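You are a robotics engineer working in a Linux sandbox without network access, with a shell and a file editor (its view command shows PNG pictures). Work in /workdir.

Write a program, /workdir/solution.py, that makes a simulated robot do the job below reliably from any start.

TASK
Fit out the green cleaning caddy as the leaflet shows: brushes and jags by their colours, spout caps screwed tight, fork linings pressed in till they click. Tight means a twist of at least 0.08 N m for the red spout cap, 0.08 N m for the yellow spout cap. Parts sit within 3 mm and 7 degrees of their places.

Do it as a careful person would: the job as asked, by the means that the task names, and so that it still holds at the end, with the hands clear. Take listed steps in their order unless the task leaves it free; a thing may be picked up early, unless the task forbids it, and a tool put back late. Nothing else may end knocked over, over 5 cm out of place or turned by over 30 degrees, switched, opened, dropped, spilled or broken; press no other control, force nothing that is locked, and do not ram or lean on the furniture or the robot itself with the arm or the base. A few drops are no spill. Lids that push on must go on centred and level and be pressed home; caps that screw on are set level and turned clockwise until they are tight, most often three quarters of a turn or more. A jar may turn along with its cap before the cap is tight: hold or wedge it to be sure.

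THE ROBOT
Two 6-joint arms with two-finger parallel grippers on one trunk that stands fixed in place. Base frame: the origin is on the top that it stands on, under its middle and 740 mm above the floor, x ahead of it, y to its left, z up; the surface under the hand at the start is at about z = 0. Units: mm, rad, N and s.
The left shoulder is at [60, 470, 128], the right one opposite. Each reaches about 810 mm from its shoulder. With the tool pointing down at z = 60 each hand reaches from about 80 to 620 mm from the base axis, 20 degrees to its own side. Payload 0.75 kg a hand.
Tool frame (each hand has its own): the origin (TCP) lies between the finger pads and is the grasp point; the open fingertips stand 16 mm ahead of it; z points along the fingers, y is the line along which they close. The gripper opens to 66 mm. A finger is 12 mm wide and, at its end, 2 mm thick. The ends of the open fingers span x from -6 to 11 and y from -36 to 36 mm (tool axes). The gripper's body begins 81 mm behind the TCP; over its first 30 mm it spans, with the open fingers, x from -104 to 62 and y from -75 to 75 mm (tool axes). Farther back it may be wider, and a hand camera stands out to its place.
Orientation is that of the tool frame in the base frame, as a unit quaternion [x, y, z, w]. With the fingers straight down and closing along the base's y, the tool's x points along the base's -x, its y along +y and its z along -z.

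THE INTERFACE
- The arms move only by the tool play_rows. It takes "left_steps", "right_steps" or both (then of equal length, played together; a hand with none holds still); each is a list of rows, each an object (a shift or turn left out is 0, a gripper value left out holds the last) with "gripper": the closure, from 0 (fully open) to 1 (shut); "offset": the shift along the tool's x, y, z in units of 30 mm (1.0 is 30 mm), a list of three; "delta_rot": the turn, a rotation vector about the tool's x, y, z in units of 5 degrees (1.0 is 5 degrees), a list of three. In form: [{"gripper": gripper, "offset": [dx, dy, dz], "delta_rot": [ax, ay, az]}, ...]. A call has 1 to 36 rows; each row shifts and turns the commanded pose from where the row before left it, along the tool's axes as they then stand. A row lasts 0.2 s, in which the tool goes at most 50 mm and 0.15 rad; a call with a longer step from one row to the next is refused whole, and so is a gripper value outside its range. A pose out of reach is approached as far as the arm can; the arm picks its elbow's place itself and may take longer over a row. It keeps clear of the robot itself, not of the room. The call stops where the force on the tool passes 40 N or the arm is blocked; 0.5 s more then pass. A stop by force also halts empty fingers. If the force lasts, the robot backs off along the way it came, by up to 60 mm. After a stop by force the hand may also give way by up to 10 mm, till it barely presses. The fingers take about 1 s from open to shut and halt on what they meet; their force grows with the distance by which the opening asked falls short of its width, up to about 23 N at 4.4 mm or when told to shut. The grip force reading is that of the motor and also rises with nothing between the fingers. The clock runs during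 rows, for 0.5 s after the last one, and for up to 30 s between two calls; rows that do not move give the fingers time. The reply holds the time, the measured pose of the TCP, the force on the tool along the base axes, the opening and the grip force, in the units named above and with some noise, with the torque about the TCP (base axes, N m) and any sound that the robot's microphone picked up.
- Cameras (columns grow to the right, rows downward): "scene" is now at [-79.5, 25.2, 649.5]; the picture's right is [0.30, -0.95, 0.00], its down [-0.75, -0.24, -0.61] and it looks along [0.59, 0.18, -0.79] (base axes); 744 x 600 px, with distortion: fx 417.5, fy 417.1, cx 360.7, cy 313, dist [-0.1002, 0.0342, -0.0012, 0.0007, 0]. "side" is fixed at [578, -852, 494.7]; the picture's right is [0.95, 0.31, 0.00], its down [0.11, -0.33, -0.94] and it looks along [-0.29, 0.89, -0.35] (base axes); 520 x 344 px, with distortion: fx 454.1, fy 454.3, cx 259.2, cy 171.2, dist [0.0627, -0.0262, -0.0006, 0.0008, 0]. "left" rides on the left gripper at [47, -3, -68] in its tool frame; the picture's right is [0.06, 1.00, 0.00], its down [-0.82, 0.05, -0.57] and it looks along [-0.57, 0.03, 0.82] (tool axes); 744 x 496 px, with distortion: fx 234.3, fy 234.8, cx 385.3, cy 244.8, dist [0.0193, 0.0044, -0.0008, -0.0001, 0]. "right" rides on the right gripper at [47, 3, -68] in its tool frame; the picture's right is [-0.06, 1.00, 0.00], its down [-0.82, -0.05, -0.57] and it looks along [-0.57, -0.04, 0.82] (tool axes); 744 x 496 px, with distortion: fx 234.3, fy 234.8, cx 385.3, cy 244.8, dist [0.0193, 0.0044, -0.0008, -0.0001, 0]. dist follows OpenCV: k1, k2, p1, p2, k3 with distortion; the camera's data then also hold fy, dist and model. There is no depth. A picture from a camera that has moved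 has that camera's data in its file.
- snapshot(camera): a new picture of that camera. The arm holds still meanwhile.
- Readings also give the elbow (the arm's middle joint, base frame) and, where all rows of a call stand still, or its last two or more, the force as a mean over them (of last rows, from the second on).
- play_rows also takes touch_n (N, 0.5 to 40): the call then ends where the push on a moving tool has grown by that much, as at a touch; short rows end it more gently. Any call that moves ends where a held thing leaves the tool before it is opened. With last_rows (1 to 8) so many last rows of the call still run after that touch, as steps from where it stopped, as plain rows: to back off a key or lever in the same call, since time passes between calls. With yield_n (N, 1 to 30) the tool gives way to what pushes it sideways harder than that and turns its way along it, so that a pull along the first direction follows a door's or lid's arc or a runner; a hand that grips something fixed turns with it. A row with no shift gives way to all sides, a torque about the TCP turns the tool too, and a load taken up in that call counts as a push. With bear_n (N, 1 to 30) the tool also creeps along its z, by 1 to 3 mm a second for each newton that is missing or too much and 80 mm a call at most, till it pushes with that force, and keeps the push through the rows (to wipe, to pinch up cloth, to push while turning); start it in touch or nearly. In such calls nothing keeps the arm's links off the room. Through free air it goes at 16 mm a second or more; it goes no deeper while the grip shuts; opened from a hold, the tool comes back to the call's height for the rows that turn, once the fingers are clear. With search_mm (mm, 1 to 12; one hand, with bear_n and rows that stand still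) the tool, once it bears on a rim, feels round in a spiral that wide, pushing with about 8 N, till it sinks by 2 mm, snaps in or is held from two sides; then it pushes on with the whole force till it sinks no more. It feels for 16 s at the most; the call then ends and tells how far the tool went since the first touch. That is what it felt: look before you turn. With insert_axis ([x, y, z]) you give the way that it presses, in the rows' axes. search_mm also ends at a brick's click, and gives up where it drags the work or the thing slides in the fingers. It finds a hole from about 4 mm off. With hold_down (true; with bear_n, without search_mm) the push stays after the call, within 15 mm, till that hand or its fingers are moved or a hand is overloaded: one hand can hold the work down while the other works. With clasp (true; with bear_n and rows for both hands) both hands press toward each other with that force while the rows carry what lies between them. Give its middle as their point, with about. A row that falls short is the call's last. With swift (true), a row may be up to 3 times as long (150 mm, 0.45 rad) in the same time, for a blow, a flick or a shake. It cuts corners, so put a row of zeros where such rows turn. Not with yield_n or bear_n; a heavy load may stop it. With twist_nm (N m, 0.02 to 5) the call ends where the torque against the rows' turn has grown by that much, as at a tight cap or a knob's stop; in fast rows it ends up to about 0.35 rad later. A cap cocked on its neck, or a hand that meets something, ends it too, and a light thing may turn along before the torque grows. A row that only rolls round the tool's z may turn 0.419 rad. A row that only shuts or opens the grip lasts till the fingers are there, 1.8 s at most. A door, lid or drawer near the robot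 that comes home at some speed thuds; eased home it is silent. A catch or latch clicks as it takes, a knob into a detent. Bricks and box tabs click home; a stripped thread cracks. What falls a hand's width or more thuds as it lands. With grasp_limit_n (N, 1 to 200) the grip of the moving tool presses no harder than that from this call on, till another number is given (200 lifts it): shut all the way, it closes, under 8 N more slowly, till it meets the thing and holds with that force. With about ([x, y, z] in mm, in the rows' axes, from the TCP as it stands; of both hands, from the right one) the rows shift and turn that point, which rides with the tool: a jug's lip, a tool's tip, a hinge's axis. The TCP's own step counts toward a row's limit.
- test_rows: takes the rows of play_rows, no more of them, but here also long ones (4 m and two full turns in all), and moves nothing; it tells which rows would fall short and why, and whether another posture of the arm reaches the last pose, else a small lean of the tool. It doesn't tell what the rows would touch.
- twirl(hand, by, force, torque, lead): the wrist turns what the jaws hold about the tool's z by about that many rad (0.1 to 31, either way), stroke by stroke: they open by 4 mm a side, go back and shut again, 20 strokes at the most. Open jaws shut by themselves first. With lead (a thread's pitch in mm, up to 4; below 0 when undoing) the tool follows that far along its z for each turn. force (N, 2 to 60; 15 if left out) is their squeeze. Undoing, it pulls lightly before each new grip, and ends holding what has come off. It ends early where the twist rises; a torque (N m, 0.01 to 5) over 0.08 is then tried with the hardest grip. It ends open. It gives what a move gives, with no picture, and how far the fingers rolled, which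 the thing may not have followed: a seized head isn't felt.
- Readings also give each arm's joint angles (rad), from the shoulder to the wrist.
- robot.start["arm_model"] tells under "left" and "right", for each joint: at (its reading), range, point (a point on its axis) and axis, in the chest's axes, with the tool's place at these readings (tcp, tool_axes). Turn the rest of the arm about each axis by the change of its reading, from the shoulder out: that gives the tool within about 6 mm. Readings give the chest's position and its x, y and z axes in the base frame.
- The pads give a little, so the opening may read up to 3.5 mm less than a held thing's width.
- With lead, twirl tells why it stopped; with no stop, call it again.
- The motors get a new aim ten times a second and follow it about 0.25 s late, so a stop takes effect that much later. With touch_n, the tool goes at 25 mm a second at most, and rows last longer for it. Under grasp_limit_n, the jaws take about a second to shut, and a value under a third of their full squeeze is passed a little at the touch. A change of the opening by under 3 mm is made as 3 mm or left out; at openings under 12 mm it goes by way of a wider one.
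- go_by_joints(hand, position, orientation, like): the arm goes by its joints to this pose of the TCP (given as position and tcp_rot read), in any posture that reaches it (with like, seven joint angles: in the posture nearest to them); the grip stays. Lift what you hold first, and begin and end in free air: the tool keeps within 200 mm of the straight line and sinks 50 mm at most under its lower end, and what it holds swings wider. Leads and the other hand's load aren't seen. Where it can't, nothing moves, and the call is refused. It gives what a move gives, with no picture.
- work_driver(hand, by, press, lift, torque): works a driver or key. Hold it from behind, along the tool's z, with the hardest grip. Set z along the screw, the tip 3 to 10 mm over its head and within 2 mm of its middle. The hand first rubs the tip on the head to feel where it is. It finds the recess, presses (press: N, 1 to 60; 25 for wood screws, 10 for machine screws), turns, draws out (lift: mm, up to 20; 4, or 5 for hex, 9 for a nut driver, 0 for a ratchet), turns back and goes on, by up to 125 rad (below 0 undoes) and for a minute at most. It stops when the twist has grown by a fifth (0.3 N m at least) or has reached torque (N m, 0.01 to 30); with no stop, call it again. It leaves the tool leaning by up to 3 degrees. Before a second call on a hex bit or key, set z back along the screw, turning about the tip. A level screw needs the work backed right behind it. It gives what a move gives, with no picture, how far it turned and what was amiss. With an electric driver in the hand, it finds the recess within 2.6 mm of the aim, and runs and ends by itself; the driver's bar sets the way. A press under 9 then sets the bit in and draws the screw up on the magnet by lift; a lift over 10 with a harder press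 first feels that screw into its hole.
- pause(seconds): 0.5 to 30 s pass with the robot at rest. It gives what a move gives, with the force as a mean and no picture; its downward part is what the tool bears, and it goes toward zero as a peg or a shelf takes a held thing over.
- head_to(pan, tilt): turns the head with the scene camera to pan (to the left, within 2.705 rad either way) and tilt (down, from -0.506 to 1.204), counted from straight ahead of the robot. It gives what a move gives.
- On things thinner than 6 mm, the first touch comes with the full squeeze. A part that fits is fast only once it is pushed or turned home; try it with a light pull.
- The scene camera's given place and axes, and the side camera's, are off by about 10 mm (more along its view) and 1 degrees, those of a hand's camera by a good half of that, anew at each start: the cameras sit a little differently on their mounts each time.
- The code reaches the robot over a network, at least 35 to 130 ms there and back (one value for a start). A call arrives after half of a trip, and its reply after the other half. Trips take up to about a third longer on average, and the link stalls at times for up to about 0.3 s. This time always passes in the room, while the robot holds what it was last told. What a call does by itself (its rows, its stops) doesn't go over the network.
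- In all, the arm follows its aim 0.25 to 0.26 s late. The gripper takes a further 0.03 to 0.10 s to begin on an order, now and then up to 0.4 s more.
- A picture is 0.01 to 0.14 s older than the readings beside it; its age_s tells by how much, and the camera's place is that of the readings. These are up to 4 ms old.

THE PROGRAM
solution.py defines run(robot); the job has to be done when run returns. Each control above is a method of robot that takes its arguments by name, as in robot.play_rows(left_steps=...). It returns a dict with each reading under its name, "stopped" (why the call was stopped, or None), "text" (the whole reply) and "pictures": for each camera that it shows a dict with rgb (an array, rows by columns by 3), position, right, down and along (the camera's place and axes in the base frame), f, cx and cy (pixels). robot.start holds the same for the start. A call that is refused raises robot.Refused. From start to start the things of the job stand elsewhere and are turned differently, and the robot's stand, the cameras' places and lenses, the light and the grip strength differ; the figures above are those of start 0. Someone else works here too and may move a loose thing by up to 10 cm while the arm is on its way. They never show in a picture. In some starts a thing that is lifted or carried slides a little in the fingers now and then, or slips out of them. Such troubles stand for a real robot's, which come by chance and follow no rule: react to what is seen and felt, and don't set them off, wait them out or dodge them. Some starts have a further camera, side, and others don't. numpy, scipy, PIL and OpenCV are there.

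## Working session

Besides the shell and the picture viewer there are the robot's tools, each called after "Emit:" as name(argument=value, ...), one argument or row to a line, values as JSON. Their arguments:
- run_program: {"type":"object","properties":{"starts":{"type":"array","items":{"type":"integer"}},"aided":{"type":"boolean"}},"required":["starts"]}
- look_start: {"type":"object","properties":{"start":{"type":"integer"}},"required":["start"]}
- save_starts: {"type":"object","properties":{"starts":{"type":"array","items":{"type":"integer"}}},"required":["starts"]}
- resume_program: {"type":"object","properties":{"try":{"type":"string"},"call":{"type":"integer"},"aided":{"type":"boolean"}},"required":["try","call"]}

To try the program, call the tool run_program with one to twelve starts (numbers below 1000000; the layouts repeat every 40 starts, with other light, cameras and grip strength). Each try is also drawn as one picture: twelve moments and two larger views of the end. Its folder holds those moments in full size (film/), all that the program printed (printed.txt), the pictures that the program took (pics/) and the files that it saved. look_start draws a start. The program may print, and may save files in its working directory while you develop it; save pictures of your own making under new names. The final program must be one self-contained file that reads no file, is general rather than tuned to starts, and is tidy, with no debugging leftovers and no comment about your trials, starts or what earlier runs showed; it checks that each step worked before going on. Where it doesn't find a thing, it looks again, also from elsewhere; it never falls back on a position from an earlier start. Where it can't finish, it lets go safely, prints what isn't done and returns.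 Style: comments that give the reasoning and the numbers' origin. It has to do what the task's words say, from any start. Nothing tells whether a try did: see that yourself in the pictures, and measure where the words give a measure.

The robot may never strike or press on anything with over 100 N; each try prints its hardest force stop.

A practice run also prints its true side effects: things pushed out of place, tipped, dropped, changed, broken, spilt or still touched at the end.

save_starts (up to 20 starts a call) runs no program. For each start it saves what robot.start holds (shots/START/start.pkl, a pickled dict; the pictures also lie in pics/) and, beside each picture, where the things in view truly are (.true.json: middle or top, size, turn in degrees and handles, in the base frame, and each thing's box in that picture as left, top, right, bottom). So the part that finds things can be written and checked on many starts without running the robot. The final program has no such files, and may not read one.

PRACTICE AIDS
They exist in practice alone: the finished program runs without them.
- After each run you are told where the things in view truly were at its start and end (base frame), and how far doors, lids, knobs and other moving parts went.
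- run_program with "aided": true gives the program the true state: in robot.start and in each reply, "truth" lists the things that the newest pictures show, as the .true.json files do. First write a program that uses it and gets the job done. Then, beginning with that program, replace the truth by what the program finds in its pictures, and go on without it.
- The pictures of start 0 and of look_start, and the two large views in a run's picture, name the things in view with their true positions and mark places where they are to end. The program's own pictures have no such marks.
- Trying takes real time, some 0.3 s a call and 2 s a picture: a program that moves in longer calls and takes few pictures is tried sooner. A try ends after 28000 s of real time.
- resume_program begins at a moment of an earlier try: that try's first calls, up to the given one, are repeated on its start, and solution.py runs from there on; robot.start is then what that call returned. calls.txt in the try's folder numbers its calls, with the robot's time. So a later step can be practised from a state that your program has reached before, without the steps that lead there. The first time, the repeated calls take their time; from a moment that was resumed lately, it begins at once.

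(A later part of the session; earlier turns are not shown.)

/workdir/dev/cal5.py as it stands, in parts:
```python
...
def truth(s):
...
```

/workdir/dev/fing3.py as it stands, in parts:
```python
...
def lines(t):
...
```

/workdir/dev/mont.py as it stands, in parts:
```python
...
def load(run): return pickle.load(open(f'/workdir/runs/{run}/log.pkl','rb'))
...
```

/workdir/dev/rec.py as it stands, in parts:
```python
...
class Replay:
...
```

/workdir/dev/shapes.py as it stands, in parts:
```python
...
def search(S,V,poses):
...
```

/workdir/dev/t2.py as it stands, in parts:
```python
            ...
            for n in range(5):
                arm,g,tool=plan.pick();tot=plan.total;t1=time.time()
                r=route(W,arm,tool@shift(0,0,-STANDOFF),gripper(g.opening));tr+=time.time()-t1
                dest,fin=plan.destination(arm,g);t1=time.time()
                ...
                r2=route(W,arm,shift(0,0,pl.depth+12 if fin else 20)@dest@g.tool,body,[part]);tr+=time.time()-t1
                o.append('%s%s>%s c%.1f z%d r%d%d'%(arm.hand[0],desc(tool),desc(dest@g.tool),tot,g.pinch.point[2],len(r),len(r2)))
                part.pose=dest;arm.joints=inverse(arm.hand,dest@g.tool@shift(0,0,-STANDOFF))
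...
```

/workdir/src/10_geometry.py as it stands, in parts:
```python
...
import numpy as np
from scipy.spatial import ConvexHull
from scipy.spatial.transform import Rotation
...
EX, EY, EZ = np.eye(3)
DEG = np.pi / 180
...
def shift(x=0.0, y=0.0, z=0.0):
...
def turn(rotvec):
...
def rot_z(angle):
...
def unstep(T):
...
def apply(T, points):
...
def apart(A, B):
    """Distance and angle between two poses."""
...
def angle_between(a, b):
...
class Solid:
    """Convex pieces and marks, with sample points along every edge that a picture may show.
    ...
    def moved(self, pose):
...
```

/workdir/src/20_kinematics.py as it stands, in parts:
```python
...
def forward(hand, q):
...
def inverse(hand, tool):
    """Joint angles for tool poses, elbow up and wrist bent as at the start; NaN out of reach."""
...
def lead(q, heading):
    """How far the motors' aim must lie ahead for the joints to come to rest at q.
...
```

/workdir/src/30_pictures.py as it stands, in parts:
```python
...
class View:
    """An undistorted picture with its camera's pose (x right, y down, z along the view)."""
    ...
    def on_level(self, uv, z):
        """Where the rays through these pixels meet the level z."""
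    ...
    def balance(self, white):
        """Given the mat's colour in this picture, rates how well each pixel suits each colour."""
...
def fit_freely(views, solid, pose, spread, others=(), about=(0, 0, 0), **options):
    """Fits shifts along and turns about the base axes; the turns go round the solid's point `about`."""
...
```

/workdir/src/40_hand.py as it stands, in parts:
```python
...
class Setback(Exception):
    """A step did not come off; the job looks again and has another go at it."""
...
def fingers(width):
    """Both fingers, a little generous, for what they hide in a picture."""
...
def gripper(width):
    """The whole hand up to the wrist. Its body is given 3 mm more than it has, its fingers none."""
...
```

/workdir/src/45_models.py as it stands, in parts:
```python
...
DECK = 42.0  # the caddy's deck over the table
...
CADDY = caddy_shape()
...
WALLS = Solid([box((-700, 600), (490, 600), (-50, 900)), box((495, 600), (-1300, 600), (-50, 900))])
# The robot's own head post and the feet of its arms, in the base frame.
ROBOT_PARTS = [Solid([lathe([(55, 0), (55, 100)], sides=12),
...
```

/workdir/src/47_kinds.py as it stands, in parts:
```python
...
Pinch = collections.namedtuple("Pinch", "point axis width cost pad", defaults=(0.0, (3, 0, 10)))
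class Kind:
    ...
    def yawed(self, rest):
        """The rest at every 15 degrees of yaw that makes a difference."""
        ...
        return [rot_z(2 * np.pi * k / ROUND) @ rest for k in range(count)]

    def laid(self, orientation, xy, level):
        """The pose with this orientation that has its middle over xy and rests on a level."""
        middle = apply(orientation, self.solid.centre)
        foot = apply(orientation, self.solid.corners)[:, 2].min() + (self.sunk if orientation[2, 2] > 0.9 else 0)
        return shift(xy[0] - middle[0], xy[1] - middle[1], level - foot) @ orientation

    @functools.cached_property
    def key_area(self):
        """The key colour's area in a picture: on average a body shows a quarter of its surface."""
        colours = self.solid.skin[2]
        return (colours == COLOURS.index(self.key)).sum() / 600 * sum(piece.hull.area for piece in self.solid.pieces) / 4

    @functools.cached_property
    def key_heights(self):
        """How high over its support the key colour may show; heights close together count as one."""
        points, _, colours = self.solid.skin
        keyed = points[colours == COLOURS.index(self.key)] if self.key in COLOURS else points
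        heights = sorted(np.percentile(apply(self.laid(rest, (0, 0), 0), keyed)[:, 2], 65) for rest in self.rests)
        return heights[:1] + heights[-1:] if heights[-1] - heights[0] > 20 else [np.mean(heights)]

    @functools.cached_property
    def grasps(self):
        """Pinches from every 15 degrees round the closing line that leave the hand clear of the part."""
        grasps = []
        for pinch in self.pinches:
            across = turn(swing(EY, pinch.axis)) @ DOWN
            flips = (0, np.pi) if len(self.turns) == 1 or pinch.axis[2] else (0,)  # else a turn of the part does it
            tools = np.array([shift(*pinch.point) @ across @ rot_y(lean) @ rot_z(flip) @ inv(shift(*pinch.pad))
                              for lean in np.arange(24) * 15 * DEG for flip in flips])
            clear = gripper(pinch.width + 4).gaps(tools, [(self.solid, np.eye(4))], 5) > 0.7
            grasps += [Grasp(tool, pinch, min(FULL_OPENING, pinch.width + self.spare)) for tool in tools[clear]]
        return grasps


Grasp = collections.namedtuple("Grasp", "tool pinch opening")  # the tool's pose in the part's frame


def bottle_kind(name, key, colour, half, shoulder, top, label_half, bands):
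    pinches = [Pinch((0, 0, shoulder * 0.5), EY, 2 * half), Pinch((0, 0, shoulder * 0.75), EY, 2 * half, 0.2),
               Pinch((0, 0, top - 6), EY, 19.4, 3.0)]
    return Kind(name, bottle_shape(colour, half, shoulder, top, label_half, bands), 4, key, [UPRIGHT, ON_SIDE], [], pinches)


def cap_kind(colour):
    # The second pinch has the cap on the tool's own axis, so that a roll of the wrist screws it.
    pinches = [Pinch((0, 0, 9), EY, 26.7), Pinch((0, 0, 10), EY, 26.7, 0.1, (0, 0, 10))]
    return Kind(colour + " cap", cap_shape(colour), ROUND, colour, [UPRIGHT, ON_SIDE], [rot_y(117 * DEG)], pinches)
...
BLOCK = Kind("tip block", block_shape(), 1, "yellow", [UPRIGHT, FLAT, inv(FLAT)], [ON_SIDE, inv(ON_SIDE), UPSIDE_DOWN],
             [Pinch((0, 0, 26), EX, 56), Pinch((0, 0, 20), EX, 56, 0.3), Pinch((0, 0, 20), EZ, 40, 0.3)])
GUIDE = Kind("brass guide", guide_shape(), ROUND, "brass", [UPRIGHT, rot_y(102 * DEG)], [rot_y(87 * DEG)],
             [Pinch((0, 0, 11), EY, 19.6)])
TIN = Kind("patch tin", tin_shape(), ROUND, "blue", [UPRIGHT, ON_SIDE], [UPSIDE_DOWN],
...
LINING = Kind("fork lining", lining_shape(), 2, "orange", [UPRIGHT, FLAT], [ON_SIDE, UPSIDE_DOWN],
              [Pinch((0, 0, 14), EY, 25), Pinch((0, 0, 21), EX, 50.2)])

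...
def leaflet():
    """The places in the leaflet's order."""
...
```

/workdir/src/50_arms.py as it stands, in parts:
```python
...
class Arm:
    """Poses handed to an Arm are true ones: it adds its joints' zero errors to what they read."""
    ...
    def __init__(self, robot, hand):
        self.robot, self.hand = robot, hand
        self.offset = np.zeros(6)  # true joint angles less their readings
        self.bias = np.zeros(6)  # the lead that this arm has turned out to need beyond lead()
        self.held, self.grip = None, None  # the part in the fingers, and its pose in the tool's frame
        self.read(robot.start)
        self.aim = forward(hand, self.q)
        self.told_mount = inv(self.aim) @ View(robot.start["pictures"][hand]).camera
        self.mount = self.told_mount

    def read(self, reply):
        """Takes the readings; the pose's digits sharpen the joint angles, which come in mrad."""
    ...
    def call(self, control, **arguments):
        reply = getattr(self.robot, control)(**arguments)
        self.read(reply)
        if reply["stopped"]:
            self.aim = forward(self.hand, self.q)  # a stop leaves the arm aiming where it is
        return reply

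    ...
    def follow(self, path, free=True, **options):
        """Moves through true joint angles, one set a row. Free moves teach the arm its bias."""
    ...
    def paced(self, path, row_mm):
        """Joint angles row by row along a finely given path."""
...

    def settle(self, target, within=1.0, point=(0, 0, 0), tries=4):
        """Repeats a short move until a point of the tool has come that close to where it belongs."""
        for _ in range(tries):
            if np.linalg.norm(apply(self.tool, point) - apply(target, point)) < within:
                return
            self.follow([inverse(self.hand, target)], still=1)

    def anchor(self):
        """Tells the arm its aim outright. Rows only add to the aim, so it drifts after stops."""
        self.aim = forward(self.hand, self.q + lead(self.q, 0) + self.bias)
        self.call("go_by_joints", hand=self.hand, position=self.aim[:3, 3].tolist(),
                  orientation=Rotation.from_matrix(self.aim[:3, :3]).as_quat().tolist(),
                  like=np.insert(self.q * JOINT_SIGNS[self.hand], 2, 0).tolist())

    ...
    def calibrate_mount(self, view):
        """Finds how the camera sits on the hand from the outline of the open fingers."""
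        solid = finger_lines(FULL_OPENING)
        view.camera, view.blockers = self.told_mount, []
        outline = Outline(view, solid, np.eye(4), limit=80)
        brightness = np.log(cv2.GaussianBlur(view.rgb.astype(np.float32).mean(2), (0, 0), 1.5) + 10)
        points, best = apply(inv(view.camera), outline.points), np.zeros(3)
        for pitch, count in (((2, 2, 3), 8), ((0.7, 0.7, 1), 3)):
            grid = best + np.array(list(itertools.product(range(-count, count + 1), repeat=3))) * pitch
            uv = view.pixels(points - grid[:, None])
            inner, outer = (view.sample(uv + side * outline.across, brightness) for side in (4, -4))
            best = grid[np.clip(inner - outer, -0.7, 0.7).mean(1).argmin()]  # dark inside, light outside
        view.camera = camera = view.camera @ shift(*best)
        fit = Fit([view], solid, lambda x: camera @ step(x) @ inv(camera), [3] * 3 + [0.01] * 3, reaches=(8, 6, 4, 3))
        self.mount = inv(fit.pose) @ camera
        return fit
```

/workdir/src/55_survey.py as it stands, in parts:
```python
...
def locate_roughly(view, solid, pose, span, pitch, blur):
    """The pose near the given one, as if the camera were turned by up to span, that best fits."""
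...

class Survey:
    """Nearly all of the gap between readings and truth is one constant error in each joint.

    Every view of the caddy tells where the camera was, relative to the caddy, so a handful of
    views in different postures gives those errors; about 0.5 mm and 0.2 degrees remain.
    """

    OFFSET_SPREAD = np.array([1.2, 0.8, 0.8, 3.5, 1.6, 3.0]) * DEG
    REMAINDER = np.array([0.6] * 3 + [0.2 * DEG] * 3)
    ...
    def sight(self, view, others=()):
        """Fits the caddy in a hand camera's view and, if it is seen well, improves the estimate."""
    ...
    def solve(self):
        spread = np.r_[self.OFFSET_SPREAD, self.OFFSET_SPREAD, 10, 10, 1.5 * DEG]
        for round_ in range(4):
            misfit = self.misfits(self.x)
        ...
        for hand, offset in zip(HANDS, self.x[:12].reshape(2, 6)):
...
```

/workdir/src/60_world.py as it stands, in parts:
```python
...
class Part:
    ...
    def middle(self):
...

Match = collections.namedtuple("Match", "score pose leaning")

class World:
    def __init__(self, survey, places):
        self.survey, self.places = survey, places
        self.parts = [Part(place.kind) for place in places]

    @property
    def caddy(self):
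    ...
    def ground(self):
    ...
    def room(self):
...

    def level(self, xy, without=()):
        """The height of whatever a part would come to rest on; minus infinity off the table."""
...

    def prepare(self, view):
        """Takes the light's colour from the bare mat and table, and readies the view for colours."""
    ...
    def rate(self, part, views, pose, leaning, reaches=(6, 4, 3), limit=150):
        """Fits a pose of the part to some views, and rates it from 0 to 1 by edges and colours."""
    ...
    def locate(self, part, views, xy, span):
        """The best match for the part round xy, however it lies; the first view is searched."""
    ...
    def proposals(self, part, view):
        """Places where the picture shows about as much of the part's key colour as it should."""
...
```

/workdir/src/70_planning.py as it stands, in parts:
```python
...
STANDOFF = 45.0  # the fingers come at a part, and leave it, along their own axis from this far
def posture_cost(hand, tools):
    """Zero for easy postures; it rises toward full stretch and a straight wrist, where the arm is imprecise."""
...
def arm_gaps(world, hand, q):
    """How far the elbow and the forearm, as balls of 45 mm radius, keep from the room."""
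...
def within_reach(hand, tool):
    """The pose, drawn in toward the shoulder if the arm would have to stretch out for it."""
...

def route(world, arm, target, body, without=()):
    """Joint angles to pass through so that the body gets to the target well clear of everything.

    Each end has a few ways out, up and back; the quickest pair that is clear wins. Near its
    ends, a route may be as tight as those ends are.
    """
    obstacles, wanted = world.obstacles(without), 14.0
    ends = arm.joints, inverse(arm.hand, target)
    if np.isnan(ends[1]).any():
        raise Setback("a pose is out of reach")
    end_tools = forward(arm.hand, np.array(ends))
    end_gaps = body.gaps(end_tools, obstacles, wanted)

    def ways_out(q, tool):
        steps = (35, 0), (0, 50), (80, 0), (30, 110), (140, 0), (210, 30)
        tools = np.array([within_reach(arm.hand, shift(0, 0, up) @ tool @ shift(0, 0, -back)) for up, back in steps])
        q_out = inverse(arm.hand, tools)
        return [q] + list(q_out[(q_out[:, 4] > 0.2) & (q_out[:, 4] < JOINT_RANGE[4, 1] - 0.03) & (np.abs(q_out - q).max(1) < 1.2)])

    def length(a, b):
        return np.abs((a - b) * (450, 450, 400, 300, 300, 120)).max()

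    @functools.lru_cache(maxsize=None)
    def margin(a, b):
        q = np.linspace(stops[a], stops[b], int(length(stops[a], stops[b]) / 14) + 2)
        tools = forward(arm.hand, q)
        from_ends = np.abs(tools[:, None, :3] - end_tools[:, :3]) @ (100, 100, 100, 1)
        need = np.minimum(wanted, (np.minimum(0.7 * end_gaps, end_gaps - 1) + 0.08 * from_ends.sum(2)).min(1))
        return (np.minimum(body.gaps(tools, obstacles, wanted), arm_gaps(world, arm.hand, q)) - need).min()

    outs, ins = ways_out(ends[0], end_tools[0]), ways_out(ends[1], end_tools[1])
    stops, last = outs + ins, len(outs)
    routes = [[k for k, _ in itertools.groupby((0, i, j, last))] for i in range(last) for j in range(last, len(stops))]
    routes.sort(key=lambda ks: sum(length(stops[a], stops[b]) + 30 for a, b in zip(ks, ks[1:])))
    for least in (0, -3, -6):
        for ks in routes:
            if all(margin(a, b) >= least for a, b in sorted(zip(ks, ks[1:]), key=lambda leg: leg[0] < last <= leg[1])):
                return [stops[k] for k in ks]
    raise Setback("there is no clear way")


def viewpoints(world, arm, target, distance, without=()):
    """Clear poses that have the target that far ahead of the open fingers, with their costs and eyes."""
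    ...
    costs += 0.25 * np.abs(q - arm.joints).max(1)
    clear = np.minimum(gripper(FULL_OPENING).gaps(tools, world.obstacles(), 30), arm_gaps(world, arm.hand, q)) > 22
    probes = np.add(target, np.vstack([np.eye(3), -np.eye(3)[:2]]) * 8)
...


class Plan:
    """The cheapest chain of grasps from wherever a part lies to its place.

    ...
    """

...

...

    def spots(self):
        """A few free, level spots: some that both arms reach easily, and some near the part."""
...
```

View /workdir/pics/a.png

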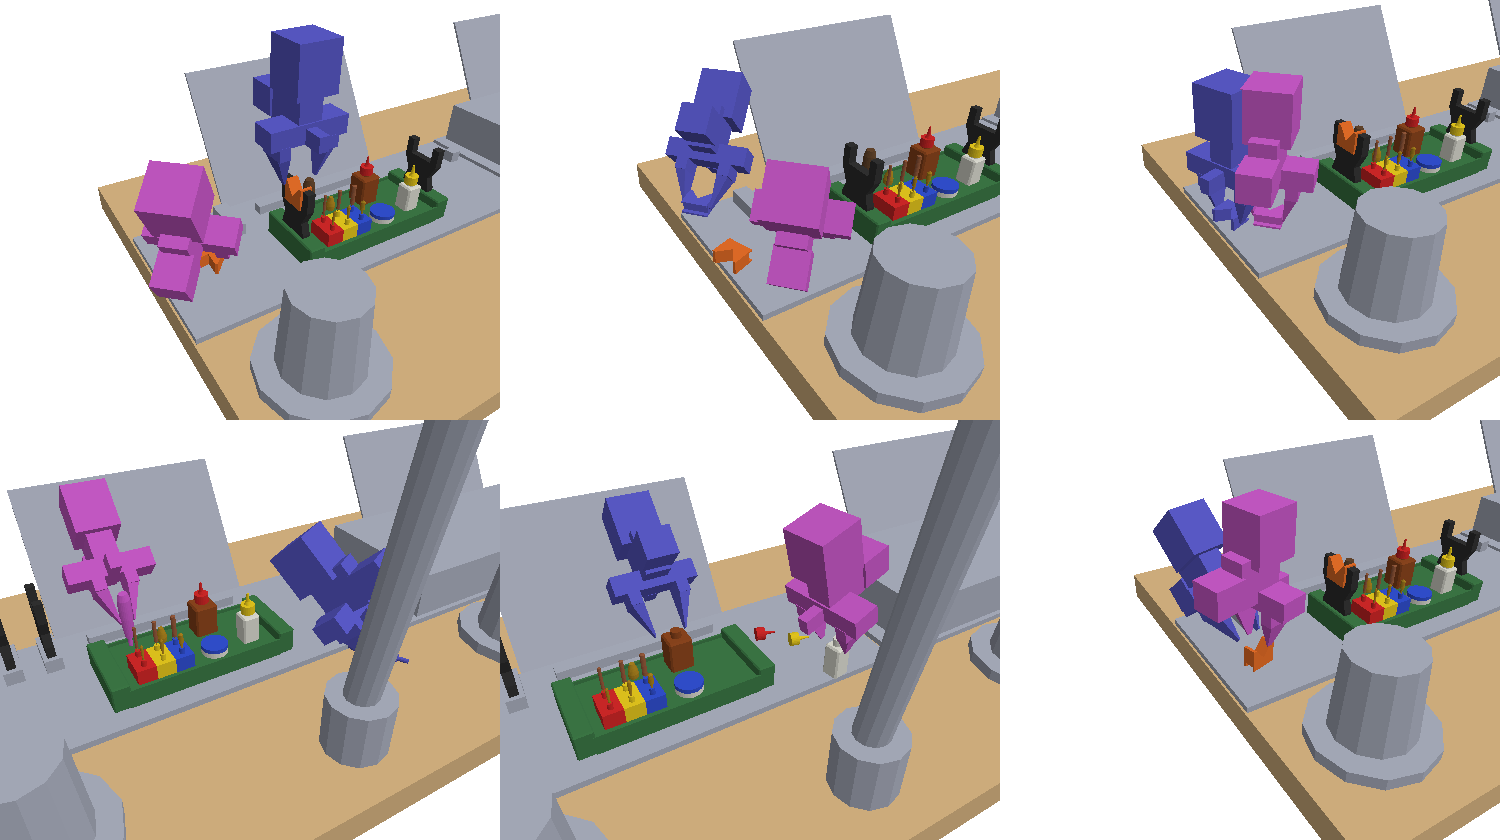

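```bash
cd /workdir && python3 - <<'E'
p='src/70_planning.py';s=open(p).read()
a=s.index('def route(');b=s.index('def viewpoints(')
s=s[:a]+'''def route(world, arm, target, body, without=()):
    """Joint angles to pass through so that the body gets to the target well clear of everything.

    The stops to choose from are a few ways out of each end, up and back, and then random ones.
    The shortest route through them is tested, its first blocked leg struck out, and so on. Near
    its ends, a route may be as tight as those ends are.
    """
    obstacles, wanted = world.obstacles(without), 14.0
    ends = np.array([arm.joints, inverse(arm.hand, target)])
    if np.isnan(ends).any():
        raise Setback("a pose is out of reach")
    end_tools = forward(arm.hand, ends)
    end_gaps = body.gaps(end_tools, obstacles, wanted)
    end_needs = np.minimum(0.7 * end_gaps, end_gaps - 1)
    levers = np.array([450, 450, 400, 300, 300, 120])  # mm that the hand moves per rad of each joint

    def clear(q, slack):
        tools = forward(arm.hand, q)
        from_ends = (np.abs(tools[:, None, :3] - end_tools[:, :3]) @ (100, 100, 100, 1)).sum(2)
        need = np.minimum(wanted - slack, (end_needs + (0.08 - 0.006 * slack) * from_ends).min(1))
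        return np.minimum(body.gaps(tools, obstacles, wanted), arm_gaps(world, arm.hand, q)) >= need

    def usable(q):
        q = q[((q > JOINT_RANGE[:, 0] + 0.04) & (q < JOINT_RANGE[:, 1] - 0.04)).all(1) & (q[:, 2] > 0.35) & (q[:, 4] > 0.25)]
        return q[clear(q, 0)] if len(q) else q

    ways_out = [within_reach(arm.hand, shift(0, 0, up) @ tool @ shift(0, 0, -back)) for tool in end_tools
                for up, back in ((35, 0), (0, 50), (80, 0), (30, 110), (140, 0), (210, 30))]
    ways_out = inverse(arm.hand, np.array(ways_out))
    ways_out[:, 4] = np.minimum(ways_out[:, 4], JOINT_RANGE[4, 1] - 0.1)
    stops, random = np.vstack([ends, usable(ways_out)]), np.random.default_rng(0)
    for slack in (0, 0, 3, 6, 9):
        lengths = np.abs((stops[:, None] - stops) * levers).max(2)
        weights, passed = lengths + 30, set()
        for _ in range(25 + len(stops)):
            before = dijkstra(weights, indices=1, return_predecessors=True)[1]
            if before[0] < 0:
                break
            path = [0]
            while path[-1] != 1:
                path.append(before[path[-1]])
            for a, b in sorted(set(zip(path, path[1:])) - passed, key=min):
                if not clear(np.linspace(stops[a], stops[b], int(lengths[a, b] / 14) + 2), slack).all():
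                    weights[a, b] = weights[b, a] = np.inf
                    break
                passed.add((a, b))
            else:
                return list(stops[path])
        mixed = np.take_along_axis(stops, random.integers(len(stops), size=(40, 6)), 0)
        stops = np.vstack([stops, usable(mixed + random.normal(size=(40, 6)) * 70 / levers)[:14]])
    raise Setback("there is no clear way")


'''+s[b:]
a=s.index('class Plan:');b=s.index('    def spots(self):')
s=s[:a]+'''Pick = collections.namedtuple("Pick", "cost arm grasp tool opening twisted")


class Plan:
    """The cheapest chain of grasps from wherever a part lies to its place.

    The left arm does the fitting, since only it can stand upright over all of the caddy. A part
    beyond its reach, or lying so that no one grasp suits both ends, is first put down on a free
    spot. With no place given, any free spot will do.
    """

    EXTRA_MOVE = 3.5
    RELEASE = 10.0  # how much wider than the part the fingers open to let go

    def __init__(self, world, arms, part, place=None, goal=None):
        self.world, self.arms, self.part, self.kind, self.place, self.goal = world, arms, part, part.kind, place, goal
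        self.origin = part.middle
        self.shunned = []  # tool poses that have been tried in vain
        self.to_goal = self.fitting_costs(self.kind.grasps)[0]

    def holds(self, poses, grasps, tilt):
        """Tool poses, from above and with the closing line near level, and their pose, grasp and turn."""
        turned, held = poses[:, None] @ self.kind.turns, np.array([grasp.tool for grasp in grasps])
        up = np.einsum("ptj,gjk->pgtk", turned[..., 2, :3], held[:, :3, :3])  # the vertical in the tool's axes
        p, g, t = np.nonzero((up[..., 2] < -0.45) & (np.abs(up[..., 1]) < tilt))
        return turned[p, t] @ held[g], p, g, t

    def tool_costs(self, hand, tools, openings, rise, without=()):
        """The cost of each pose with the way to it along the fingers and the way up from it."""
        back, up = tools @ shift(0, 0, -STANDOFF), shift(0, 0, rise) @ tools
        costs = posture_cost(hand, np.array([tools, back, up])).max(0) + 1.2 * (1 + tools[:, 2, 2]) + 3 * tools[:, 2, 1] ** 2
        gaps = np.where(np.isfinite(costs), 12.0, 0.0)
        if gaps.any():
            gaps[gaps > 0] = np.minimum(12, arm_gaps(self.world, hand, inverse(hand, tools[gaps > 0])))
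        things = self.world.things([self.part, *without]) + self.world.room()
        # The fingers may come closer to the ground than to other things: a touch does no harm.
        checks = (tools, self.world.ground(), 3.5), (tools, things, 1), ((tools + back) / 2, things, 0), (back, things, 0), (up, things, 0)
        for opening in np.unique(openings):
            for poses, obstacles, bonus in checks:
                alive = (gaps > 2.5) & (openings == opening)
                gaps[alive] = np.minimum(gaps[alive], gripper(opening).gaps(poses[alive], obstacles, 12) + bonus)
        return np.where(gaps > 2.5, costs + ((12 - gaps) / 6) ** 2, np.inf)

    def costs(self, hand, poses, grasps, rise, tilt):
        """What it costs to put the part at each pose by each grasp, and its best symmetric turn there."""
        tools, p, g, t = self.holds(poses, grasps, tilt)
        openings = np.array([min(FULL_OPENING, grasp.pinch.width + self.RELEASE) for grasp in grasps])
        costs = np.full((len(poses), len(grasps), len(self.kind.turns)), np.inf)
        costs[p, g, t] = self.tool_costs(hand, tools, openings[g], rise)
        return costs.min(2), costs.argmin(2)

    def fitting_costs(self, grasps):
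        if self.place is None:
            return np.full(len(grasps), np.inf), None
        (costs,), (turns,) = self.costs("left", self.goal[None], grasps, self.place.depth + 12, 0.4)
        for k, grasp in enumerate(grasps):
            lean = angle_between(grasp.tool[:3, 2], -EZ)
            blind = max(0, grasp.tool[2, 0])  # the foot leans away from the camera, behind the part
            costs[k] += grasp.pinch.cost + lean + 2 * blind
            if self.place.fix == "screw" and (lean > 6 * DEG or grasp.pinch.pad[0] != 0):
                costs[k] = np.inf
        return costs, turns

'''+s[b:]
a=s.index('    @functools.cached_property\n    def parking')
s=s[:a]+'''    @functools.cached_property
    def parking(self):
        """Poses to put the part down in, the cost from each on, and the cost from each grasp on."""
        poses = np.array([self.kind.laid(orientation, *spot) for spot in self.spots()
                          for park in self.kind.parks for orientation in self.kind.yawed(park)]).reshape(-1, 4, 4)
        pinches = np.array([grasp.pinch.cost for grasp in self.kind.grasps])
        costs = {hand: self.costs(hand, poses, self.kind.grasps, 20, 0.2)[0] + pinches / 2 for hand in HANDS}
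        onward = {"left": self.to_goal, "right": np.full(len(pinches), np.inf)}
        values = self.EXTRA_MOVE * (poses[:, 2, 2] < 0.9)
        for _ in range(4 if self.place else 1):  # a part upside down and out of reach takes that many moves
            if self.place:
                values = self.EXTRA_MOVE + np.min([(costs[hand] + onward[hand]).min(1) for hand in HANDS], axis=0)
            onward = {hand: np.minimum(onward[hand], (costs[hand] + values[:, None]).min(0, initial=np.inf)) for hand in HANDS}
        return poses, values, onward

    def picks(self, twist, spare, extra, without):
        """The ways to take the part with the jaws that much wider than it, and turned about the vertical."""
        pose, grasps = self.part.pose, self.kind.grasps
        tools, _, g, _ = self.holds(pose[None], grasps, 0.75)
        pivots = tools @ shift(3, 0, 10)
        tools = rot_z(twist) @ tools
        tools[:, :3, 3] += (pivots - rot_z(twist) @ pivots)[:, :3, 3]
        openings = np.array([min(FULL_OPENING, grasp.pinch.width + spare) for grasp in grasps])[g]
        for opening in np.unique(openings) if twist else ():
            blocked = (openings == opening) & (gripper(opening).gaps(tools, [(self.kind.solid, pose)], 3) < 2.5)
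            tools, g, openings = tools[~blocked], g[~blocked], openings[~blocked]
        for hand, arm in self.arms.items():
            costs = self.tool_costs(hand, tools, openings, self.kind.sunk + 18, without) + extra
            for k in np.flatnonzero(np.isfinite(costs)):
                cost = costs[k] + grasps[g[k]].pinch.cost / 2 + 0.08 * abs(inverse(hand, tools[k])[5])
                cost += 2.0 * sum(tools[k, :3, :3].ravel() @ tried[:3, :3].ravel() > 2.8 for tried in self.shunned)
                yield g[k], Pick(cost, arm, grasps[g[k]], tools[k], openings[k], twist != 0)

    def pick(self, keep=None, without=()):
        """The best way to take the part from where it is now, or None; `keep` is the way under way.

        Where it is tight the jaws open less, or come askew and swing the part round as they shut.
        """
        variants = [(0, self.kind.spare, 0), (0, 9, 0.8)]
        if not (self.kind.sunk and self.part.pose[2, 2] > 0.9):
            variants += [(sign * twist * DEG, 36, twist / 10) for twist in (15, 30) for sign in (1, -1)]
        best, best_cost = None, np.inf
        for variant in variants:
            if best_cost < variant[2] + self.to_goal.min():
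                break
            for k, pick in sorted(self.picks(*variant, without), key=lambda pair: pair[1].cost + self.to_goal[pair[0]]):
                cost = pick.cost - 1.0 * (keep is not None and pick.tool[:3, :3].ravel() @ keep.tool[:3, :3].ravel() > 2.95)
                onward = self.to_goal[k] if pick.arm.hand == "left" else np.inf
                if self.place is None or min(cost + onward, best_cost) > cost + self.EXTRA_MOVE + self.to_goal.min():
                    onward = self.parking[2][pick.arm.hand][k]
                if cost + onward < best_cost:
                    best, best_cost = pick, cost + onward
        return best and best._replace(cost=best_cost)

    def hindrance(self):
        """A loose neighbour that has to be moved aside before the part can be taken, if that helps."""
        loose = [part for part in self.world.parts if part is not self.part and part.pose is not None and part.place is None
                 and not (part.kind.sunk and part.pose[2, 2] > 0.9) and np.linalg.norm(part.middle - self.part.middle) < 150]
        loose.sort(key=lambda part: np.linalg.norm(part.middle - self.part.middle))
        for group in [[part] for part in loose] + [loose] * (len(loose) > 1):
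            if self.pick(without=group):
                return group[0]
        return None

    def destination(self, arm, grasp, may_fit=True):
        """Where to take the part, held as it is: (pose, whether that is its place)."""
        (fitting,), turns = self.fitting_costs([grasp]) if arm.hand == "left" and may_fit else ([np.inf], None)
        if not fitting <= self.EXTRA_MOVE + self.to_goal.min() < np.inf:
            poses, values, _ = self.parking
            costs, parked_turns = self.costs(arm.hand, poses, [grasp], 20, 0.35)
            totals = costs[:, 0] + np.minimum(values, 100)
            if totals.min(initial=np.inf) < fitting:
                k = totals.argmin()
                return poses[k] @ self.kind.turns[parked_turns[k, 0]], False
        if not np.isfinite(fitting):
            raise Setback(f"there is nowhere to put the {self.kind.name}")
        return self.goal @ self.kind.turns[turns[0]], True
'''
open(p,'w').write(s)
p='src/10_geometry.py';s=open(p).read()
s=s.replace('from scipy.spatial import','from scipy.sparse.csgraph import dijkstra\nfrom scipy.spatial import');open(p,'w').write(s)
p='src/47_kinds.py';s=open(p).read()
s=s.replace('Grasp(tool, pinch, min(FULL_OPENING, pinch.width + self.spare))','Grasp(tool, pinch)').replace('"tool pinch opening"','"tool pinch"')
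s=s.replace('''               Pinch((0, 0, top - 6), EY, 19.4, 3.0)]''','''               Pinch((0, 0, 12), EY, 2 * half, 2.0), Pinch((0, 0, shoulder - 8), EY, 2 * half, 1.5)]
    pinches += [Pinch((0, 0, top - 6), rot_z(angle * DEG)[:3, 1], 19.4, 3.0) for angle in (0, 30, 60)]''')
s=s.replace('''Pinch((0, 0, 20), EZ, 40, 0.3)])''','''Pinch((0, 0, 20), EZ, 40, 0.3),
              Pinch((0, 26, 26), EX, 56, 4.0), Pinch((0, -26, 26), EX, 56, 4.0)])''')
s=s.replace('[Pinch((0, 0, 11), EY, 19.6)])','[Pinch((0, 0, 11), EY, 19.6), Pinch((0, 0, 14), EY, 19.6, 2.0, (3, 0, 14))])')
s=s.replace('Pinch((0, 0, 21), EX, 50.2)])','Pinch((0, 0, 21), EX, 50.2), Pinch((0, 0, 32), EX, 50.2, 0.6)])')
open(p,'w').write(s)
p='dev/t2.py';s=open(p).read()
s=s.replace('''                arm,g,tool=plan.pick();tot=plan.total;t1=time.time()
''','''                pk=plan.pick()
                if pk is None:
                    h=plan.hindrance()
                    if h is None: raise Setback('no grasp')
                    p2=Plan(W,A,h);pk=p2.pick();h.pose=p2.destination(pk.arm,pk.grasp)[0];o.append('moved '+h.kind.name);continue
                tot,arm,g,tool,op,tw=pk;t1=time.time()
''').replace('gripper(g.opening)','gripper(op)').replace("len(r),len(r2)))","len(r),len(r2))+' tw'*int(tw))")
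open(p,'w').write(s)
E
cd dev; time (python3 t2.py $(seq 0 19) > /tmp/a.txt &  python3 t2.py $(seq 20 39) > /tmp/b.txt; wait); cat /tmp/a.txt /tmp/b.txt | grep 'FAIL\|moved' | cut -c1-200; cat /tmp/a.txt /tmp/b.txt | grep -v FAIL | awk '{print $2,$3}' | sort | uniq -c
```

```text
3 right lining l(340,570,32 t29)>(243,-41,40 t59) c4.6 z21 r44 | FAIL there is no clear way 1.9s
12 solvent bottle FAIL no grasp 0.1s
21 right lining l(364,566,32 t29)>(243,-41,40 t59) c4.7 z21 r44 | FAIL there is no clear way 2.0s
30 solvent bottle FAIL no grasp 0.1s
38 solvent bottle FAIL no grasp 0.1s
     16 left lining
     16 red cap
     13 right lining
     11 yellow cap
real	5m38.809s
user	10m21.681s
sys	0m0.804s
```

```bash
cd /workdir && python3 - <<'E'
p='src/55_survey.py';s=open(p).read()
s=s.replace('''class Survey:''','''def find_caddy(picture):
    """The caddy's pose from the head's camera, to a centimetre or two; None if it doesn't show."""
    view = View(picture)
    pixels = view.rgb[::4, ::4].reshape(-1, 3).astype(float)
    view.balance(np.median(pixels[pixels.sum(1) > np.median(pixels.sum(1))], axis=0))  # walls and mat are pale
    green = (view.suits[COLOURS.index("green")][view.codes] > 0.7).view(np.uint8)
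    _, labels, stats, _ = cv2.connectedComponentsWithStats(cv2.morphologyEx(green, cv2.MORPH_OPEN, np.ones((5, 5), np.uint8)))
    if len(stats) < 2:
        return None
    rows, columns = np.nonzero(labels == 1 + stats[1:, cv2.CC_STAT_AREA].argmax())
    centre, size, angle = cv2.minAreaRect(view.on_level(np.c_[columns, rows], DECK)[:, :2].astype(np.float32))
    yaw = angle * DEG + (size[0] > size[1]) * np.pi / 2
    guesses = [shift(*centre) @ rot_z(yaw + half) @ shift(0, along) for half in (0, np.pi) for along in (-25, 0, 25)]
    fits = [fit_freely([view], CADDY, locate_roughly(view, CADDY, guess, 3.6 * DEG, 0.6 * DEG, 2.5), [10] * 3 + [0.02] * 3)
            for guess in guesses]
    best = max(fits, key=lambda fit: fit.support)
    if best.support < 0.65:
        return None
    return shift(*best.pose[:2, 3]) @ rot_z(np.arctan2(best.pose[1, 0], best.pose[0, 0]))


class Survey:''').replace('10, 10, 1.5 * DEG]','15, 15, 2 * DEG]')
open(p,'w').write(s)
p='src/60_world.py';s=open(p).read()
s=s.replace('''        self.parts = [Part(place.kind) for place in places]
''','''        self.parts = [Part(place.kind) for place in places]
        self.surveyed = False
''')
s=s.replace('''    def level(self, xy''','''    def hazards(self, without=()):
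        """The obstacles and, until the parts have been found, all the space that they might fill."""
        return self.obstacles(without) + ([] if self.surveyed else [(UNSEEN, self.caddy)])

    def level(self, xy''')
s+='''
    def detect(self, view, parts):
        """Looks for those of these parts that are lost."""
        for part in parts:
            tried = []
            for xy in self.proposals(part, view) if part.pose is None else ():
                span = 6 + 0.6 * part.kind.solid.radius
                if len(tried) < 4 and all(np.linalg.norm(xy - other) > span for other in tried):
                    tried.append(xy)
                    match = self.locate(part, [view], xy, span)
                    note("  detect", part.kind.name, xy, "%.2f" % match.score, show(part, match))  # DEV
                    if match.score > FOUND:
                        part.pose, part.leaning, part.views = match.pose, match.leaning, [view]
                        break

    def confirm(self, part, view):
        """Sharpens the part's pose by a new picture, or marks it lost if it isn't there."""
        eye = view.camera[:3, 3]
        earlier = [other for other in part.views if angle_between(other.camera[:3, 3] - part.middle, eye - part.middle) > 12 * DEG]
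        match = self.rate(part, [view], part.pose, part.leaning, (10, 6, 4, 3))
        if match.score < SURE:
            searched = self.locate(part, [view], part.middle[:2], 6 + 0.6 * part.kind.solid.radius)
            match = max(match, searched, key=lambda m: m.score)
        note("  confirm", part.kind.name, "%.2f" % match.score, show(part, match))  # DEV
        if match.score < FOUND:
            part.pose, part.views = None, []
            return False
        earlier = [other for other in earlier if self.rate(part, [other], match.pose, False, (4, 3)).score > FOUND]
        part.views = [view] + earlier[:2]
        if earlier:
            match = max((self.rate(part, part.views, match.pose, leaning, (5, 4, 3), 250) for leaning in {False, True}), key=lambda m: m.score)
            note("  together", len(part.views), "%.2f" % match.score, show(part, match))  # DEV
        part.pose, part.leaning = match.pose, match.leaning
        return True
'''
s=s.replace('''Match = collections''','''FOUND, SURE = 0.6, 0.8
Match = collections''')
open(p,'w').write(s)
p='src/45_models.py';s=open(p).read()
s=s.replace('''# The robot's own head''','''UNSEEN = Solid([box((-330, 440), (-470, 435), (0, 100)), box((85, 185), (220, 325), (0, 160)), box((80, 118), (-410, -374), (0, 130))])
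# The robot's own head''');open(p,'w').write(s)
p='src/70_planning.py';s=open(p).read()
s=s.replace('obstacles, wanted = world.obstacles(without), 14.0','obstacles, wanted = world.hazards(without), 14.0 if world.surveyed else 25.0').replace('gaps(tools, world.obstacles(), 30)','gaps(tools, world.hazards(), 30)').replace(' > 22\n',' > 26\n')
open(p,'w').write(s)
p='src/50_arms.py';s=open(p).read()
s=s.replace('''        if reply["stopped"]:
            self.aim = forward(self.hand, self.q)  # a stop leaves the arm aiming where it is
        return reply''','''        if reply["stopped"]:
            self.aim, self.adrift = forward(self.hand, self.q), True  # a stop leaves the arm aiming about where it is
        return reply''')
s=s.replace('''        self.read(robot.start)
''','''        self.adrift = True  # the motors' aim is not known exactly
        self.read(robot.start)
''')
s=s.replace('''        self.aim = forward(self.hand, self.q + lead(self.q, 0) + self.bias)
''','''        self.aim, self.adrift = forward(self.hand, self.q + lead(self.q, 0) + self.bias), False
''')
s=s.replace('''    def settle(self''','''    def travel(self, stops):
        """Moves through sets of joint angles, easing off at each."""
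        legs = [self.paced(np.linspace(a, b, 30), self.ROW_MM) for a, b in zip(stops, stops[1:])]
        return self.follow(np.vstack(legs))

    def settle(self''')
open(p,'w').write(s)
E
cat > src/80_job.py <<'E'
# ======================================================================================
# The job
# ======================================================================================

def raised(pose, height):
    return shift(0, 0, height) @ pose


class Job:
    def __init__(self, robot):
        self.robot = robot
        self.arms = {hand: Arm(robot, hand) for hand in HANDS}
        self.world = None
        self.fitted = {}  # the part in each finished place, by the place's name

    # ---- moving and looking

    def go(self, arm, target):
        """Takes a hand to a pose by a clear way, with the other one out of it."""
        for other in self.arms.values():
            rest = shift(300, 0.9 * SHOULDER[other.hand][1] - 20, 270) @ DOWN
            if other is not arm and apart(other.tool, rest)[0] > 90:
                self.travel(other, rest)
        self.travel(arm, target)

    def travel(self, arm, target):
        if arm.adrift:
            arm.anchor()
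        body = gripper(round(arm.width))
        if arm.held:
            body = Solid(body.pieces + arm.held.kind.solid.moved(arm.grip).pieces)
        reply = arm.travel(route(self.world, arm, target, body))
        self.check_hold(arm)
        if reply["stopped"]:
            raise Setback("the arm was stopped on its way")

    def look(self, arm):
        return self.world.prepare(arm.look())

    def look_at(self, target, distance, eyes=(), hands=HANDS):
        """A picture of a spot, by whichever hand has the best view unlike those from these eyes."""
        choices = [(cost + 3 * sum(angle_between(eye - target, used - target) < 30 * DEG for used in eyes), arm, tool)
                   for arm in map(self.arms.get, hands) for cost, tool, eye in viewpoints(self.world, arm, target, distance)]
        if not choices:
            return None
        _, arm, tool = min(choices, key=lambda choice: choice[0])
        self.go(arm, tool)
        return self.look(arm)

    # ---- getting to know the bench

    def survey(self):
        """Finds the caddy, calibrates both arms on it and finds the parts."""
        caddy = find_caddy(self.robot.start["pictures"]["scene"])
        for pan in (0.3, 0.8, -0.2, -0.7, 0.3):
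            if caddy is None:
                self.robot.head_to(pan=pan, tilt=0.95)
                caddy = find_caddy(self.robot.snapshot(camera="scene")["pictures"]["scene"])
        if caddy is None:
            raise Setback("the caddy is nowhere to be seen")
        note("caddy", caddy[:2, 3], np.degrees(caddy[1, 0]))  # DEV
        self.world = World(Survey(self.arms, caddy), list(leaflet()))
        for arm in self.arms.values():
            self.calibrate(arm)
        self.sweep(self.world.parts)
        self.world.surveyed = True

    def calibrate(self, arm):
        """Views the caddy from postures that differ as much as they can, until six views have told."""
        survey, used = self.world.survey, []
        corners = apply(self.world.caddy, CADDY.corners[::3])
        tools = np.array([tool for y in (-330, -220, -110, 0, 110) for distance in (130, 200)
                          for cost, tool, _ in viewpoints(self.world, arm, apply(self.world.caddy, (0, y, DECK)), distance) if cost < 6])
        seen = np.einsum("nij,kj->nki", inv(tools @ arm.mount), np.c_[corners, np.ones(len(corners))])
        in_picture = ((np.abs(seen[..., 0]) < 1.4 * seen[..., 2]) & (np.abs(seen[..., 1] + 0.3 * seen[..., 2]) < 0.65 * seen[..., 2])).mean(1)
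        costs = 6 * (1 - in_picture) + np.linalg.norm(seen[..., :3], axis=2).mean(1) / 80 + posture_cost(arm.hand, tools)
        q = inverse(arm.hand, tools)
        for _ in range(10):
            novelty = np.min([np.linalg.norm((q - other) * (1, 1, 1, 1.5, 1.5, 0.6), axis=1) for other in used], axis=0) if used else 0
            k = np.argmin(costs + 0.2 * np.abs(q - arm.joints).max(1) - 2 * np.minimum(novelty, 1.3) + (0 if used else 8 * tools[:, 2, 2]))
            self.go(arm, tools[k])
            view = arm.look()
            if not arm.mounted:
                arm.calibrate_mount(view)
            used.append(q[k])
            fit = survey.sight(view)
            note("see", arm.hand, "%.2f" % fit.support, fit.count, pose_text(tools[k]), np.degrees(arm.offset), survey.caddy[:2, 3])  # DEV
            if sum(hand == arm.hand for hand, *_ in survey.sightings) == 6:
                return
        raise Setback(f"the {arm.hand} hand's camera can't make out the caddy")

    def sweep(self, parts):
        """Looks over the whole bench, from other sides each time round, till these parts are found."""
        spots = [(60, -330), (230, -320), (-140, -300), (-150, -80), (130, -80), (130, 80), (-150, 150), (0, 310), (150, 350), (0, 0)]
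        eyes = []
        for distance in (170, 120, 150):
            for spot in spots:
                if all(part.pose is not None for part in parts):
                    return
                view = self.look_at(apply(self.world.caddy, (*spot, 30)), distance, eyes)
                if view:
                    eyes.append(view.camera[:3, 3])
                    note("sweep", spot, view.hand)  # DEV
                    self.world.detect(view, parts)

    def check_hold(self, arm):
        pass

    def run(self):
        self.survey()
        for part in self.world.parts:  # DEV
            note("part", part.kind.name, show(part, part))  # DEV


def run(robot):
    Job(robot).run()
E
python3 - <<'E'
p='/workdir/src/50_arms.py';s=open(p).read()
s=s.replace('''        self.mount = self.told_mount

''','''        self.mount, self.mounted = self.told_mount, False

''')
s=s.replace('''        self.mount = inv(fit.pose) @ camera
        return fit
''','''        note("mount", "%.2f" % fit.support, unstep(inv(self.told_mount) @ inv(fit.pose) @ camera))  # DEV
        if fit.support > 0.55:
            self.mount, self.mounted = inv(fit.pose) @ camera, True
        view.camera, view.blockers = self.tool @ self.mount, [(fingers(round(self.width)), inv(self.mount))]
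''')
open(p,'w').write(s)
E
cat > dev/hooks.py <<'E'
"""Logging hooks for the DEV lines."""
import time as _time, json as _json, glob as _glob, os as _os, re as _re
ROBOT=[None]; TRUE0=[]
def note(*a):
    if ROBOT[0] is not None: ROBOT[0].note('%5.0f'%_time.process_time(),*a)
def pose_text(T): return '(%.1f,%.1f,%.1f t%.1f a%d y%.1f)'%(*T[:3,3],np.degrees(np.arccos(min(1,abs(T[2,2])))),np.degrees(np.arctan2(T[1,2],T[0,2])),np.degrees(np.arctan2(-T[0,1],T[1,1])))
_NAMES={'three colour tip block':'tip block','patch tin':'patch tin','brass rod guide':'brass guide','wooden rod handle':'rod handle','caddy fork':'fork','orange fork lining':'fork lining','square solvent bottle':'solvent bottle','square oil bottle':'oil bottle','red spout cap':'red cap','yellow spout cap':'yellow cap'}
for _c in('red','yellow','blue'): _NAMES[_c+' bore brush']=_c+' brush';_NAMES[_c+' patch jag']=_c+' jag'
def load_truth(s):
    TRUE0[:]=[t for f in _glob.glob(f'/workdir/shots/{s%40}/pics/*.true.json') for t in _json.load(open(f))['things']]
def show(part,m):
    if m.pose is None: return 'none'
    c=apply(m.pose,part.kind.solid.centre);T=m.pose.copy();T[:3,3]=c;s=pose_text(T)+' lean'*int(bool(m.leaning))+' DOWN'*int(m.pose[2,2]<-.7)
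    L=[t for t in list(getattr(ROBOT[0],'truth',None) or [])+TRUE0 if _NAMES.get(t['name'])==part.kind.name]
    if L:
        t=min(L,key=lambda t:np.linalg.norm(c-t['centre']));d=c-t['centre']
        if np.linalg.norm(d)<400: s+=' err %.1f,%.1f,%.1f t%d'%(*d,t['tilt'])
    return s
E
cat > dev/live.py <<'E'
from core import *
import core,rec,os,re,traceback
exec(open('/workdir/dev/hooks.py').read(),core.__dict__)
def go(robot,start):
    core.ROBOT[0]=robot;core.load_truth(start);core.run(robot)
def live(robot):
    go(rec.Rec(robot),int(re.search(r'start(\d+)',os.getcwd()).group(1)))
def replay(run,upto=10**9,quiet=False):
    r=rec.Replay(run,upto);r.quiet=quiet;core.ROBOT[0]=r;core.load_truth(int(re.search(r'start(\d+)',run).group(1)));job=core.Job(r)
    try: job.run()
    except r.End: pass
    return job
E
cat > solution.py <<'E'
import sys
sys.path.insert(0,'/workdir/dev')
import live
def run(robot): live.live(robot)
E
cd dev; cat > t1.py <<'E'
from live import *
import pickle,time
from cal5 import truth
for s in range(40):
    d=pickle.load(open(f'/workdir/shots/{s}/start.pkl','rb'));t=time.time();C=find_caddy(d['pictures']['scene'])
    sh=min(t['centre'][1] for t in truth(s) if t['name']=='caddy fork')-425
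    print(s,None if C is None else np.r_[C[:2,3]-(311,187+sh),np.degrees(np.arctan2(C[1,0],C[0,0]))].round(),end='; ')
print(time.time()-t)
E
python3 t1.py
```

```text
0 [11.  2.  0.]; 1 [ 2. -2. -0.]; 2 [-15.  12.   2.]; 3 [ 6.  5. -0.]; 4 [ 3. 12. -1.]; 5 [-1.  2.  1.]; 6 [ 8. -6. -0.]; 7 [-14.  13.   0.]; 8 [-5. 38.  1.]; 9 [-16.  25.  -0.]; 10 [-7.  7.  0.]; 11 [12.  2. -1.]; 12 [ 3.  7. -0.]; 13 [-1.  4. -1.]; 14 [4. 2. 0.]; 15 [-8. 15. -1.]; 16 [-17.  -7.  -1.]; 17 [15.  4. -1.]; 18 [-21.   5.  -0.]; 19 [-5. -3. -0.]; 20 [-10.  11.   1.]; 21 [12. -6. -0.]; 22 [13. 13. -0.]; 23 [  7. -14.  -1.]; 24 [-5.  9.  1.]; 25 [  0. -12.   1.]; 26 [-16.  -2.   1.]; 27 [  3. -15.   0.]; 28 [-7. -1. -0.]; 29 [-0. 27.  1.]; 30 [-11. -10.   1.]; 31 [ 10. -11.  -0.]; 32 [ 4. -8. -0.]; 33 [  9. -10.   0.]; 34 [16.  9.  0.]; 35 [ 9. -1. -0.]; 36 [-8. 15.  1.]; 37 [ 2.  4. -0.]; 38 [-4. -2. -0.]; 39 [-19.  11.   0.]; 0.33924221992492676
```

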